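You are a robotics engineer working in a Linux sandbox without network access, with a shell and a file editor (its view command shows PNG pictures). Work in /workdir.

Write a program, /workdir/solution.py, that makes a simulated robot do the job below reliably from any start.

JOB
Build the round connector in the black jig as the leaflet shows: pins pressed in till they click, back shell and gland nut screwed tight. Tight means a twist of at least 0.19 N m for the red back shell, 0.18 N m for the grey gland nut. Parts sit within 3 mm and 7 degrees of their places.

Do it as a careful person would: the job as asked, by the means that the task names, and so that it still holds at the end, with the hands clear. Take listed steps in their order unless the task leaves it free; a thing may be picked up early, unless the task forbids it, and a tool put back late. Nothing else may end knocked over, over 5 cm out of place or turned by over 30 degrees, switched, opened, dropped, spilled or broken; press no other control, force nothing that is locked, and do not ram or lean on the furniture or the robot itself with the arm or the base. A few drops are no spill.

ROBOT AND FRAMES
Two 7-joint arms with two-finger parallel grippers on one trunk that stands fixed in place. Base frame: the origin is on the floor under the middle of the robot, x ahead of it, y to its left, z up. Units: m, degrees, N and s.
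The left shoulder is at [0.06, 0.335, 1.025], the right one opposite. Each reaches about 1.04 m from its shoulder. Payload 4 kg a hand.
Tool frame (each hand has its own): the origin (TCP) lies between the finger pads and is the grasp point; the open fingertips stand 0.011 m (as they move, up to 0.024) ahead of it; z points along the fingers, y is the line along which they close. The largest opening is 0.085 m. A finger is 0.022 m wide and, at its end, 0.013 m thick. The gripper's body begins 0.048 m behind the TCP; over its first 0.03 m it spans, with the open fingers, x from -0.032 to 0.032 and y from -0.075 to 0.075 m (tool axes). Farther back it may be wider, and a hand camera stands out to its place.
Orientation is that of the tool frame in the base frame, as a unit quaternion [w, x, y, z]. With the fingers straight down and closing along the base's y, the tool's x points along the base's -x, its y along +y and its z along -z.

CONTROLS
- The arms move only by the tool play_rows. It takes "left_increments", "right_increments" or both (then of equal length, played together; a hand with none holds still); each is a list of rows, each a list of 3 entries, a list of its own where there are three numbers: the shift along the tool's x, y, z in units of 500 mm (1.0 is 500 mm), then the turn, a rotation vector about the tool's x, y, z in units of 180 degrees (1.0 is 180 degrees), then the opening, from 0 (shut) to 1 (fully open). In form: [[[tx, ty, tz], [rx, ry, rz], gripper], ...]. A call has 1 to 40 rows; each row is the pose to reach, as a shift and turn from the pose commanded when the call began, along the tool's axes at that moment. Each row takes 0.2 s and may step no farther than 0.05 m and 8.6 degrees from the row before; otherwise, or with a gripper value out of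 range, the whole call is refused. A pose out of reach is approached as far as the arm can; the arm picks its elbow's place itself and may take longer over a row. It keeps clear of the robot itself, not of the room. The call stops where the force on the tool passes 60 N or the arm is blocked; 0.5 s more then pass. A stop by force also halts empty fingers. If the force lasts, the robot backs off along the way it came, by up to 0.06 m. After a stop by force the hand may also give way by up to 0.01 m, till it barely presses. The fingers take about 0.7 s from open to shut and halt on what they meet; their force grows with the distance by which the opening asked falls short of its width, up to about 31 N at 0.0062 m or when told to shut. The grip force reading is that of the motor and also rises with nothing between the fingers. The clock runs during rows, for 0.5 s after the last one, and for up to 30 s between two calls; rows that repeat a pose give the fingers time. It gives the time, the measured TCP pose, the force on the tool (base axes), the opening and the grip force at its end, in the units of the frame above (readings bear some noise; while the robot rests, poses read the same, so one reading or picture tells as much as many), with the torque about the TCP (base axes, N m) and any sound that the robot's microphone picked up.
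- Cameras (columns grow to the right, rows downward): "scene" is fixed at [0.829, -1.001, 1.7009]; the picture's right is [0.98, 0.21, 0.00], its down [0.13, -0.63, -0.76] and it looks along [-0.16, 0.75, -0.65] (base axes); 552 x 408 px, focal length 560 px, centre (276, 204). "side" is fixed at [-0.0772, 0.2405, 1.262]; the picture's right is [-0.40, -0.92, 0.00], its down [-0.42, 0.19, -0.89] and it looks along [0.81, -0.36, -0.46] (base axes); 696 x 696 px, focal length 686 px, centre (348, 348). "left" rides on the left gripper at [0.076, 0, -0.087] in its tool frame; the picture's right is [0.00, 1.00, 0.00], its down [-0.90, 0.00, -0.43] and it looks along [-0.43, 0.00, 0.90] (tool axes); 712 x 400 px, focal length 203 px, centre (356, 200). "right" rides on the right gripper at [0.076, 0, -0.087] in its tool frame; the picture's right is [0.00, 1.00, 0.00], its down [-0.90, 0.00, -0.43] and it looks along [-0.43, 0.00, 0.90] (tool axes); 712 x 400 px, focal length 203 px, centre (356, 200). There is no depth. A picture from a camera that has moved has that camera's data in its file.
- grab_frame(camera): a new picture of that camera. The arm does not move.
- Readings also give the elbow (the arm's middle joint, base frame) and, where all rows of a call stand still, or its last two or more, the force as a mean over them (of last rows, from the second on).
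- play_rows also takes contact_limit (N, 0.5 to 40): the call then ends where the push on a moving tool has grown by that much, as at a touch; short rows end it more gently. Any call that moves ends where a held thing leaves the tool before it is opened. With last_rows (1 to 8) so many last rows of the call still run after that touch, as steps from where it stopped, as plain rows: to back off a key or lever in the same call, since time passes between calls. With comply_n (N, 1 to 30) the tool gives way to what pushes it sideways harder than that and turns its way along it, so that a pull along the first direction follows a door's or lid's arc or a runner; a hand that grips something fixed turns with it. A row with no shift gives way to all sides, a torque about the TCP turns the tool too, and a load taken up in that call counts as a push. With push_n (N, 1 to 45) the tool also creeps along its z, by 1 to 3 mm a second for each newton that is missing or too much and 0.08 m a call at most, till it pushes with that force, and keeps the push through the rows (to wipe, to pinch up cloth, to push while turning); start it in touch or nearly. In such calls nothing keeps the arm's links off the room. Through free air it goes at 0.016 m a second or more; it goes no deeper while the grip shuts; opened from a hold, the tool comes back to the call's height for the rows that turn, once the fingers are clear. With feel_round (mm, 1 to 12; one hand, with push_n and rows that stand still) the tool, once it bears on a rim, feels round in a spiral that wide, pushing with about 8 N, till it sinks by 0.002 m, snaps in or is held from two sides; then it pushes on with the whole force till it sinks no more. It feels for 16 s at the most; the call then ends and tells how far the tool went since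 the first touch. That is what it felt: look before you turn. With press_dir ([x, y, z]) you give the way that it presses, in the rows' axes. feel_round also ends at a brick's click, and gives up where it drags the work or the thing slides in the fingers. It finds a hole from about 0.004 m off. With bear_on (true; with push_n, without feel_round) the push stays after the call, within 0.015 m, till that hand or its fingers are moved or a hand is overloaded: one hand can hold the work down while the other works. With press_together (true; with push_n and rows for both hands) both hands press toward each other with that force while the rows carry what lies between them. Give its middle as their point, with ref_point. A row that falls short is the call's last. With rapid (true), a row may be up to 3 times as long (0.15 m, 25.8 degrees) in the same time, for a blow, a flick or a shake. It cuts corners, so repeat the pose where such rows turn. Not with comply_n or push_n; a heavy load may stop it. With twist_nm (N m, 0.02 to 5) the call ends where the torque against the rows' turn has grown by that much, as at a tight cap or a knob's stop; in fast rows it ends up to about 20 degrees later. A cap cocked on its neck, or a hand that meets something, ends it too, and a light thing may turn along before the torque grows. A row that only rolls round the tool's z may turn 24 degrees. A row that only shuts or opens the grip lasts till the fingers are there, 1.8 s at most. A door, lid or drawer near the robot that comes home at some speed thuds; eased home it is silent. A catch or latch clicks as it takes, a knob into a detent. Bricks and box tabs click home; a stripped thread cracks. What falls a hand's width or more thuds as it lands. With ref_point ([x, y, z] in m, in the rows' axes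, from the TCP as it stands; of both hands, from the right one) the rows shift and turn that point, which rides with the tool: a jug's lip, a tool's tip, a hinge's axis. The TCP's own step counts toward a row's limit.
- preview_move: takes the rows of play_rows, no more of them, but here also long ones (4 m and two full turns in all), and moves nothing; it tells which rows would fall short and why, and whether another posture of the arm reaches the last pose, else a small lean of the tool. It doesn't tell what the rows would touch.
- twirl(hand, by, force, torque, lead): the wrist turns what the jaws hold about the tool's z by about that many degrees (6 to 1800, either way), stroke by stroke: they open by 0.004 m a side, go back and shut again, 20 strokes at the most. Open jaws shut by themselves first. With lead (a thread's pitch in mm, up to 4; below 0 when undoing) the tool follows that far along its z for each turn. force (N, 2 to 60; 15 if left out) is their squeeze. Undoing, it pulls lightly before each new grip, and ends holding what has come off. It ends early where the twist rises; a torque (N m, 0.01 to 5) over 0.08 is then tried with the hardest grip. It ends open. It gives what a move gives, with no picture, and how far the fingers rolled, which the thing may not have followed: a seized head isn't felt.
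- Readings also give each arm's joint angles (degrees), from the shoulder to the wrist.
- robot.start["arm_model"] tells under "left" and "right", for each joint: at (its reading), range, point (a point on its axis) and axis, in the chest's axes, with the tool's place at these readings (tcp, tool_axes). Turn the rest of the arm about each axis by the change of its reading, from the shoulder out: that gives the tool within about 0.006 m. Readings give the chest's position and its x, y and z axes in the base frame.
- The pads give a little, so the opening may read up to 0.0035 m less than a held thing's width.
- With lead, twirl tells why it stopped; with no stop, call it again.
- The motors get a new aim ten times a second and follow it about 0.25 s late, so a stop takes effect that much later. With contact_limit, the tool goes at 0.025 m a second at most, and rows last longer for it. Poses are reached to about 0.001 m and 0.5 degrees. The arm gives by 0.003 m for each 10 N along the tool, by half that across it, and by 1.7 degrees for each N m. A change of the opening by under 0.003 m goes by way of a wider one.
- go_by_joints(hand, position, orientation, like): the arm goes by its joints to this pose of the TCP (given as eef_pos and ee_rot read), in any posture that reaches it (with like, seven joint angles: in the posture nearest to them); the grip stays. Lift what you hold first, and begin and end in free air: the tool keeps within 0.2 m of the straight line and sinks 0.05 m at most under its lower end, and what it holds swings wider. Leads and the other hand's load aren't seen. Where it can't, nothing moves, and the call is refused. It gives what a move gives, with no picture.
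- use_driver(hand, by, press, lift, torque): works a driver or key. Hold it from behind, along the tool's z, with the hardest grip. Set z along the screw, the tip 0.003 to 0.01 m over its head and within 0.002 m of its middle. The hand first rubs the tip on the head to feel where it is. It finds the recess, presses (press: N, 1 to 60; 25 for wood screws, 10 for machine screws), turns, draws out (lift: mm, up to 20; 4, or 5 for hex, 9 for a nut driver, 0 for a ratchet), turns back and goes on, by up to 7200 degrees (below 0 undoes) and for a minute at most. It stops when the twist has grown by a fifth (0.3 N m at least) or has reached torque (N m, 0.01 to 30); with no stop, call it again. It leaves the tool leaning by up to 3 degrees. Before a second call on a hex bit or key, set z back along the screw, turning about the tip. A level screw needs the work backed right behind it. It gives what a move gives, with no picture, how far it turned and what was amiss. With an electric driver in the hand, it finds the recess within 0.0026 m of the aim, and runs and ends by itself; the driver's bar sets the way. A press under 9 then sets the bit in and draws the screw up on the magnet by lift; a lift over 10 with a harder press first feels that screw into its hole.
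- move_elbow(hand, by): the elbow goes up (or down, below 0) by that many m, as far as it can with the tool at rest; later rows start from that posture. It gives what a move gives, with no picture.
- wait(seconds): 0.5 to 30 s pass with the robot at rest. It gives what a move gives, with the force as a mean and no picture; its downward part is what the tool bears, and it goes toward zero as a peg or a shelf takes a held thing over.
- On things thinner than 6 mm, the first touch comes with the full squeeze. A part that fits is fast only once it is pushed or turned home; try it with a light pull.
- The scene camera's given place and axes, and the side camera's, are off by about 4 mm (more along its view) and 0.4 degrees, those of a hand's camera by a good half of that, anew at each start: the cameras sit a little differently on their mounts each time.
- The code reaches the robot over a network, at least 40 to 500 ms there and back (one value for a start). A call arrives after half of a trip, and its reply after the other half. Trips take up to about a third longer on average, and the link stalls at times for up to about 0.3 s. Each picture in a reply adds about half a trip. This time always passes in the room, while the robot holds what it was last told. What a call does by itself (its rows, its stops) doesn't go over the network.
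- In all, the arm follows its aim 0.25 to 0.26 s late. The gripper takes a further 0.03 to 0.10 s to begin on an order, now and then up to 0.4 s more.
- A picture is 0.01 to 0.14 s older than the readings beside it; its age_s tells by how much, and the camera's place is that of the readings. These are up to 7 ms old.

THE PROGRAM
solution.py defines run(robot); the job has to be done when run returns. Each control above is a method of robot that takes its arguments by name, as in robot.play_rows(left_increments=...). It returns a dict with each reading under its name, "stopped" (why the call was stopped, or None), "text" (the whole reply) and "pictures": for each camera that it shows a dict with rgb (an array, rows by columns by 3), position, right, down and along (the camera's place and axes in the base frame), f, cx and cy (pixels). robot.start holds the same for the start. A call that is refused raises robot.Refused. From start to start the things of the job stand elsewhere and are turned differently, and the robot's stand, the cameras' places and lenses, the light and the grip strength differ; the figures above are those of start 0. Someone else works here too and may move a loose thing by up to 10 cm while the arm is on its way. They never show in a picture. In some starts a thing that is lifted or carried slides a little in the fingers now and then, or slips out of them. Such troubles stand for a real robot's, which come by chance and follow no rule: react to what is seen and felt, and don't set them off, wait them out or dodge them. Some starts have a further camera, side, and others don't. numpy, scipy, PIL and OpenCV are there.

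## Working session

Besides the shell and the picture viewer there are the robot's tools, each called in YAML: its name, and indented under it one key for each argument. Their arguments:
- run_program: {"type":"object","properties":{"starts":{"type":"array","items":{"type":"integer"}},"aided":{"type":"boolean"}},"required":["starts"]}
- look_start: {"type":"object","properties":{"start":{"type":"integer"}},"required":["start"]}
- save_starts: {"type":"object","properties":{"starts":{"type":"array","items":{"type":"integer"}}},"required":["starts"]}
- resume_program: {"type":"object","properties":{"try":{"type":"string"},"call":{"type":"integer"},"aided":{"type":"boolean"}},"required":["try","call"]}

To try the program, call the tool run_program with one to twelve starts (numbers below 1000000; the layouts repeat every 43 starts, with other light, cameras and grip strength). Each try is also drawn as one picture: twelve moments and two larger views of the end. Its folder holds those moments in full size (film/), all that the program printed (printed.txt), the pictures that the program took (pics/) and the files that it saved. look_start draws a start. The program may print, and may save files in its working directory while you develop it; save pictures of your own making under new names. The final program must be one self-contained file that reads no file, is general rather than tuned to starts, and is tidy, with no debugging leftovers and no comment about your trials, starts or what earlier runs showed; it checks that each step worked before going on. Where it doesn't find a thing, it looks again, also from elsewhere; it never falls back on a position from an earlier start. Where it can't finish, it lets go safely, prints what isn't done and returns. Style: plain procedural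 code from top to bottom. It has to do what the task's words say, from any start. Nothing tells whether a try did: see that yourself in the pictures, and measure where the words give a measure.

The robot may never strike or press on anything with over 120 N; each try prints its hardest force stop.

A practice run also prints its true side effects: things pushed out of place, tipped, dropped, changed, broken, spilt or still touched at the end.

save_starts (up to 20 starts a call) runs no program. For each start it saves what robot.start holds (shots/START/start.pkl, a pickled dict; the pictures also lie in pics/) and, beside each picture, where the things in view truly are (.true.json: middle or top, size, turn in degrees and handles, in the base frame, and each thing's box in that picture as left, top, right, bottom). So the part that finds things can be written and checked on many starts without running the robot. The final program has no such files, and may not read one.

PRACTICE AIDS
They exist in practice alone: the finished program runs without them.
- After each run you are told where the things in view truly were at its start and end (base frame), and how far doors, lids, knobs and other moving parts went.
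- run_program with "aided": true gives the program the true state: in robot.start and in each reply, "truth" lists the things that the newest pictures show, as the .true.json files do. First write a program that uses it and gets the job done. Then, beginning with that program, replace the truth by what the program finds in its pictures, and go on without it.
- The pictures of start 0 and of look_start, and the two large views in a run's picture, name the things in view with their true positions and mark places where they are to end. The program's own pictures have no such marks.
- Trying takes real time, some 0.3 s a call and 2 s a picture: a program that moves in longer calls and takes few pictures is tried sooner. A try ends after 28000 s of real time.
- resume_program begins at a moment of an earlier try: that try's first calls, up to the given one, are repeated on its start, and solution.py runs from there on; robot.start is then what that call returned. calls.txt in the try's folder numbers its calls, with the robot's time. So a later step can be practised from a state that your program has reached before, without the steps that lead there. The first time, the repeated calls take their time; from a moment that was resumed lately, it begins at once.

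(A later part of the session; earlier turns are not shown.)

View /workdir/runs/047_start3478/film.png

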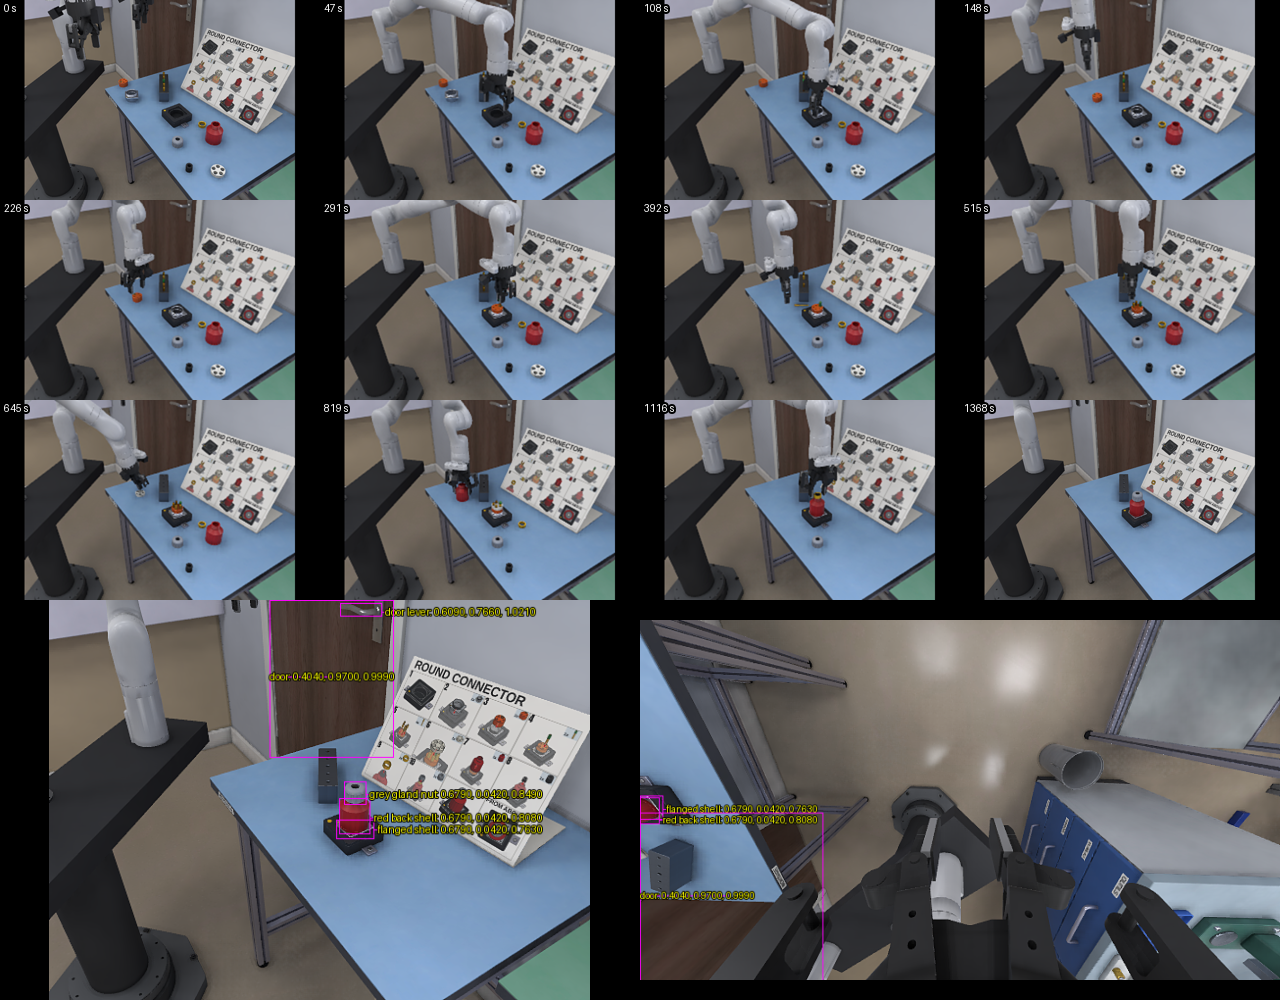

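```bash
cd /workdir && ls runs/047_start3478/pics | grep png | tr '\n' ' ' | cut -c1-3000; echo; grep -n twirl runs/047_start3478/calls.txt; ls runs/047_start3478/film
```

```text
000_left.png 000_right.png 000_scene.png 000_side.png 004_left.png 007_left.png 009_left.png 012_left.png 015_left.png 023_left.png 030_left.png 033_left.png 043_left.png 046_left.png 055_left.png 063_left.png 065_left.png 068_left.png 070_left.png 073_left.png 075_left.png 077_left.png 080_left.png 083_left.png 089_left.png 092_left.png 105_left.png 107_left.png 114_left.png 116_left.png 131_left.png 138_left.png 149_left.png 151_left.png 154_left.png 156_left.png 159_left.png 161_left.png 163_left.png 165_left.png 168_left.png 170_left.png 172_left.png 174_left.png 188_left.png 200_left.png 203_left.png 210_left.png 212_left.png 227_left.png 235_left.png 238_left.png 251_left.png 261_left.png 263_left.png 279_right.png 287_right.png 296_left.png 298_left.png 300_left.png 302_left.png 305_left.png 307_left.png 309_left.png 311_left.png 314_left.png 323_left.png 325_left.png 335_left.png 337_left.png 343_left.png 350_left.png 360_left.png 362_left.png 375_left.png 378_right.png 385_right.png 394_left.png 402_left.png 404_left.png 414_left.png 416_left.png 426_left.png 433_left.png 442_left.png 444_left.png 456_left.png 458_left.png 464_left.png 471_left.png 473_left.png 475_left.png 478_left.png 480_left.png 482_left.png 484_left.png 486_left.png 488_left.png 494_left.png 497_left.png 507_left.png 

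331:331 901.1 s twirl
332:332 939.1 s twirl
333:333 950.9 s twirl
457:457 1306.3 s twirl
458:458 1346.0 s twirl
459:459 1358.1 s twirl
00_0s.png
01_47s.png
02_108s.png
03_148s.png
04_226s.png
05_291s.png
06_392s.png
07_515s.png
08_645s.png
09_819s.png
10_1116s.png
11_1368s.png
```

```bash
cd /workdir && python - <<'E'
from PIL import Image, ImageDraw
ns=['251_left','263_left','296_left','314_left','325_left','335_left']
W=Image.new('RGB',(2*712,3*400))
for i,n in enumerate(ns):
    im=Image.open(f'runs/047_start3478/pics/{n}.png').convert('RGB')
    ImageDraw.Draw(im).text((4,4),n,fill=(255,255,0))
    W.paste(im,((i%2)*712,(i//2)*400))
W.save('tmp/p3478.png')
E
cat runs/047_start3478/pics/335_left.json | cut -c1-400; cat t20.py | head -30
```

```text
{"position": [0.7452, 0.0781, 0.9421], "right": [0.4907, -0.8713, 0.0028], "down": [-0.7908, -0.444, 0.4213], "along": [-0.3658, -0.2088, -0.907], "f": 203.3, "cx": 356.0, "cy": 200.0, "age_s": 0.017}
from off import *
import json
def pv(run,n,cam,w):
    j=json.load(open(f'runs/{run}/pics/{n:03d}_{cam}.json')); j['rgb']=cv2.imread(f'runs/{run}/pics/{n:03d}_{cam}.png')[:,:,::-1]
    axes=np.array([j['right'],j['down'],j['along']]).T
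    pose=frame(j['position'],Rotation.from_matrix(axes).as_matrix())
    off=np.median(S['offsets'][cam],axis=0)
    return make_view(cam,j,{cam+'_eef_pos':(pose@np.linalg.inv(CAMERA))[:3,3]-off,cam+'_width':w})
if __name__=='__main__':
    v=lv('041_start3017',96)
    ims=[]
    print(S['held']['pose'][:3,3]*1e3, seat_of('brass 1')[:3,3])
    for n in (128,131,143):
        v=pv('040_start3017',n,'left',0.0099)
        pose,q=in_hand(v); h=np.linalg.inv(v['tool'])@pose; S['held']['pose']=h
        print(n,q,h[:3,3]*1e3,np.degrees(h[:2,2]),ps(pose),ps(v['tool']))
        ims+= [draw(v,'brass',pose,dots=False,size=500),draw(v,'brass',pose,size=500)]
        if n>128:
            P,q=fit('insert',S['things']['insert'],[v],SEATED); print('insert',q,ps(P),ps(S['things']['insert']))
    sheet(ims[0::2]+ims[1::2],3)
```

View /workdir/tmp/p3478.png

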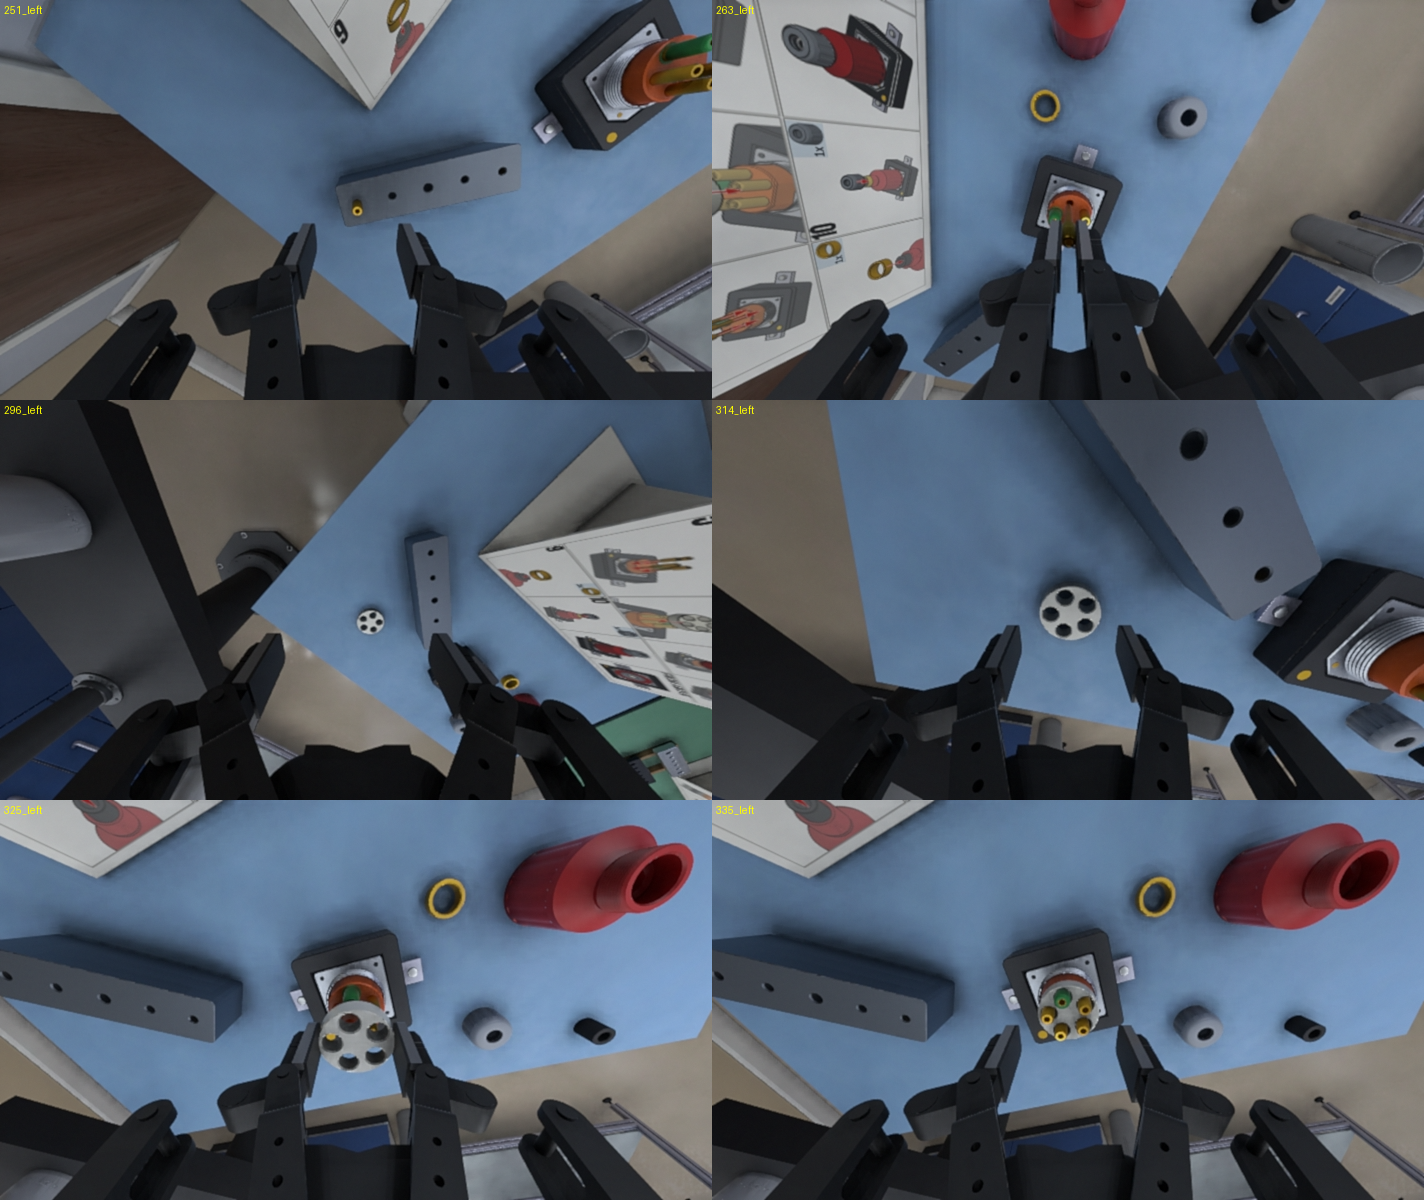

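```bash
cd /workdir && python - <<'E'
from PIL import Image, ImageDraw
import glob
ds=sorted(glob.glob('runs/04[567]_*'))
w,h=270,200
W=Image.new('RGB',(7*w,5*h))
for i,d in enumerate(ds):
    im=Image.open(sorted(glob.glob(d+'/film/*.png'))[-1]).convert('RGB').resize((w,h),Image.LANCZOS)
    ImageDraw.Draw(im).text((4,4),d.split('_')[-1],fill=(255,255,0))
    W.paste(im,((i%7)*w,(i//7)*h))
W.save('tmp/ends_047.png'); print(len(ds))
E
n=0; for d in runs/04[4567]_*; do cmp -s $d/solution.py solution.py && n=$((n+1)); done; echo "same file: $n"
echo "built: $(grep -l 'The connector is built' runs/04[4567]_*/printed.txt | wc -l)"
echo "tries with a retry: $(grep -l 'Trying again' runs/04[4567]_*/printed.txt | wc -l); retries: $(cat runs/04[4567]_*/printed.txt | grep -c 'Trying again'); of them slips: $(cat runs/04[4567]_*/printed.txt | grep -c -E 'left the tool|slipped')"
grep -n '#' solution.py | grep -v -- '-----' | cut -c1-130 | head -40
```

```text
31
same file: 43
built: 43
tries with a retry: 8; retries: 11; of them slips: 11
15:S = {}  # what the program knows of the robot and the bench
113:# Colour steps, seen going from outside an edge to inside it; ANY takes a step of any kind.
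115:HOLES = [0.0145 * along(90 + 72 * k) for k in range(5)]  # the first takes the earth pin
161:# The sharp edges that a hand camera sees on each kind of thing.
183:# The round sides, whose outline depends on where the camera is.
193:# What a fallen part may show besides: the edges of its underside, and more of its sides.
213:# Each kind as a stack of cylinders: radius, bottom and top.
227:# Square bodies: half the length, half the width, and the height.
235:# A fallen pin shows its whole length and its round tip against the bench.
244:# The turn after which a thing looks the same again; round things are left out.
379:# Each entry: colour, height, whether one view is enough, where on the thing, weight.
731:UPPER_ARM, FOREARM, WRIST = 0.421, 0.315, 0.3095  # the last from the middle of the wrist to the TCP
732:NEAREST, FARTHEST = 0.262, 0.730  # of the wrist from the shoulder
986:RACKED = {"earth": 0.0, "brass 1": -0.068, "brass 2": -0.034, "brass 3": 0.034, "brass 4": 0.068}  # along the rack
987:IN_RACK = {"earth": 0.004, "brass": 0.007}  # height of a racked pin's foot
1153:# The width where the fingers grip, and the height of the fingertips above the foot.
1157:# What a part goes on, and how far its foot ends above that thing's foot.
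1161:# How far above its seat a part can first touch, and where a thread begins.
1167:PITCH = {"back": 2.0, "nut": 1.5}  # mm
1168:TWIST = 0.32  # N m, well over the least that counts as tight
1169:SPARE = 0.014  # of the opening over a part's width
1453:# Where the fingers can take a fallen part: its width there, and the height above its foot.
1457:TWO_WAY = ("spacer", "seal", "ring")  # alike at both ends
1460:SURE = 0.5  # a fit that ends a search
1461:DULL = {"grey", "paper", "black"}  # colours that any thing may show
```

View /workdir/tmp/ends_047.png

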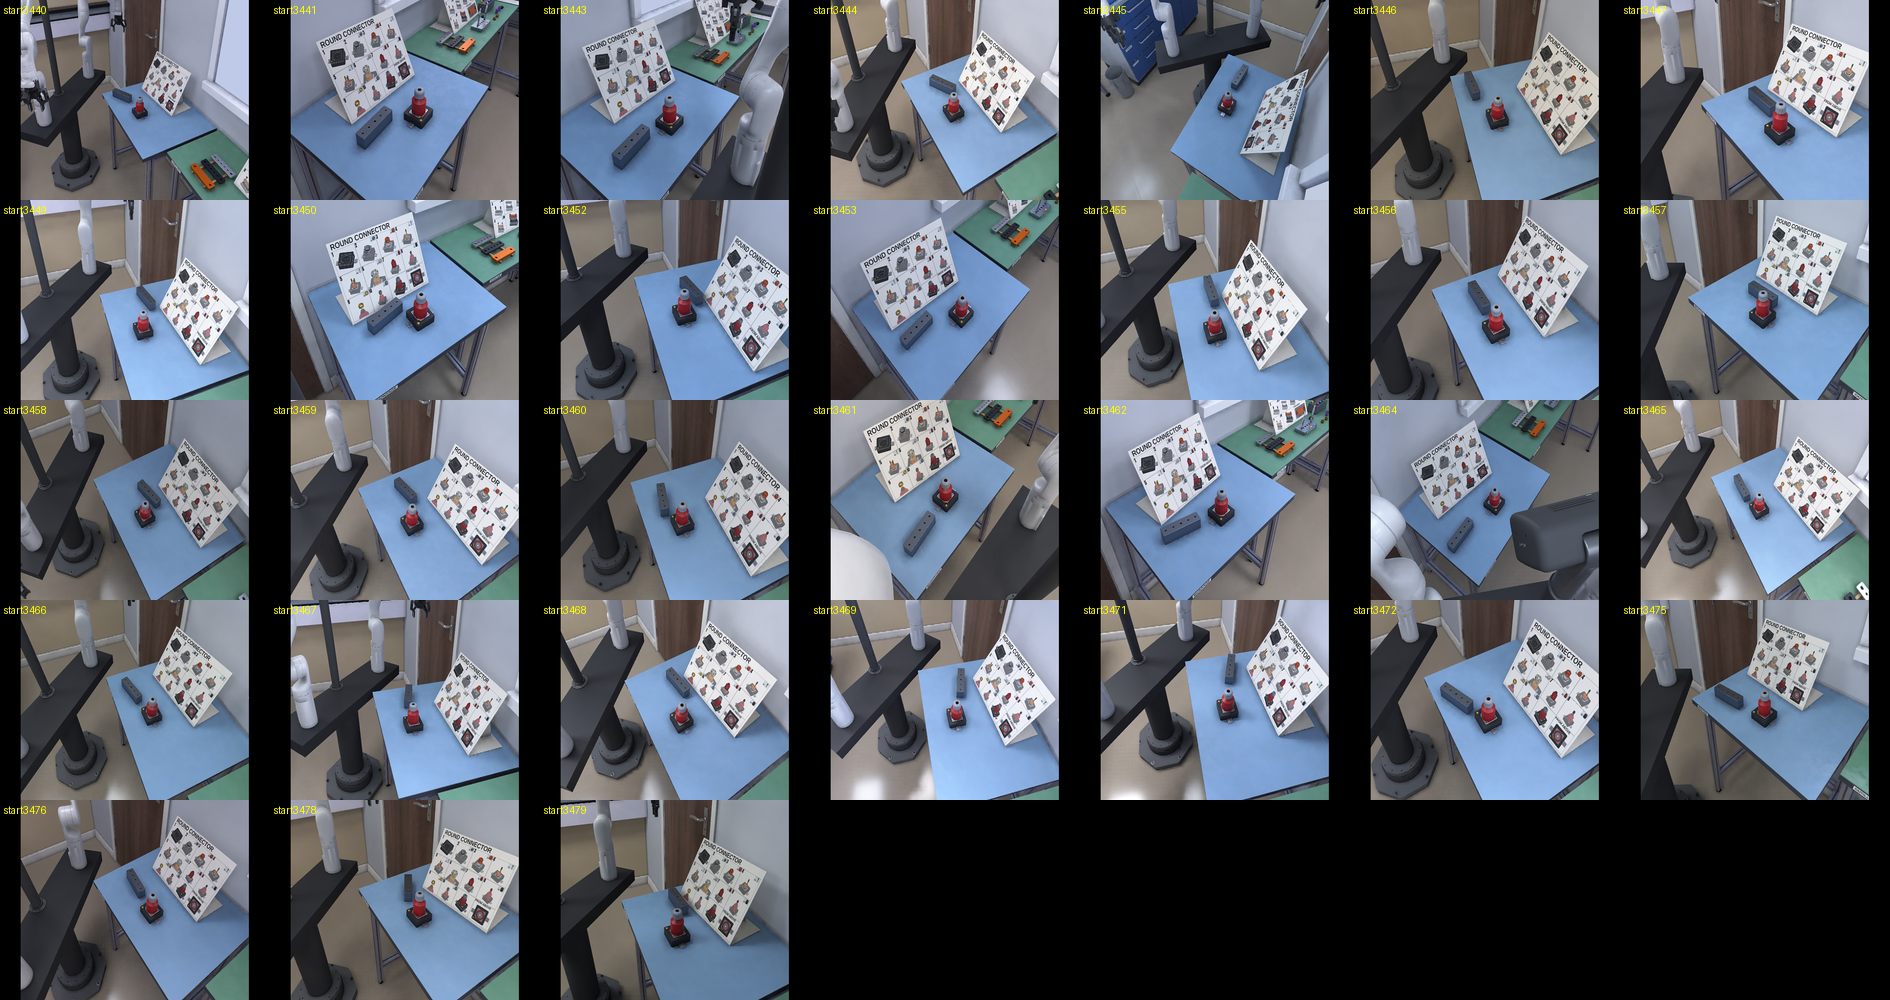

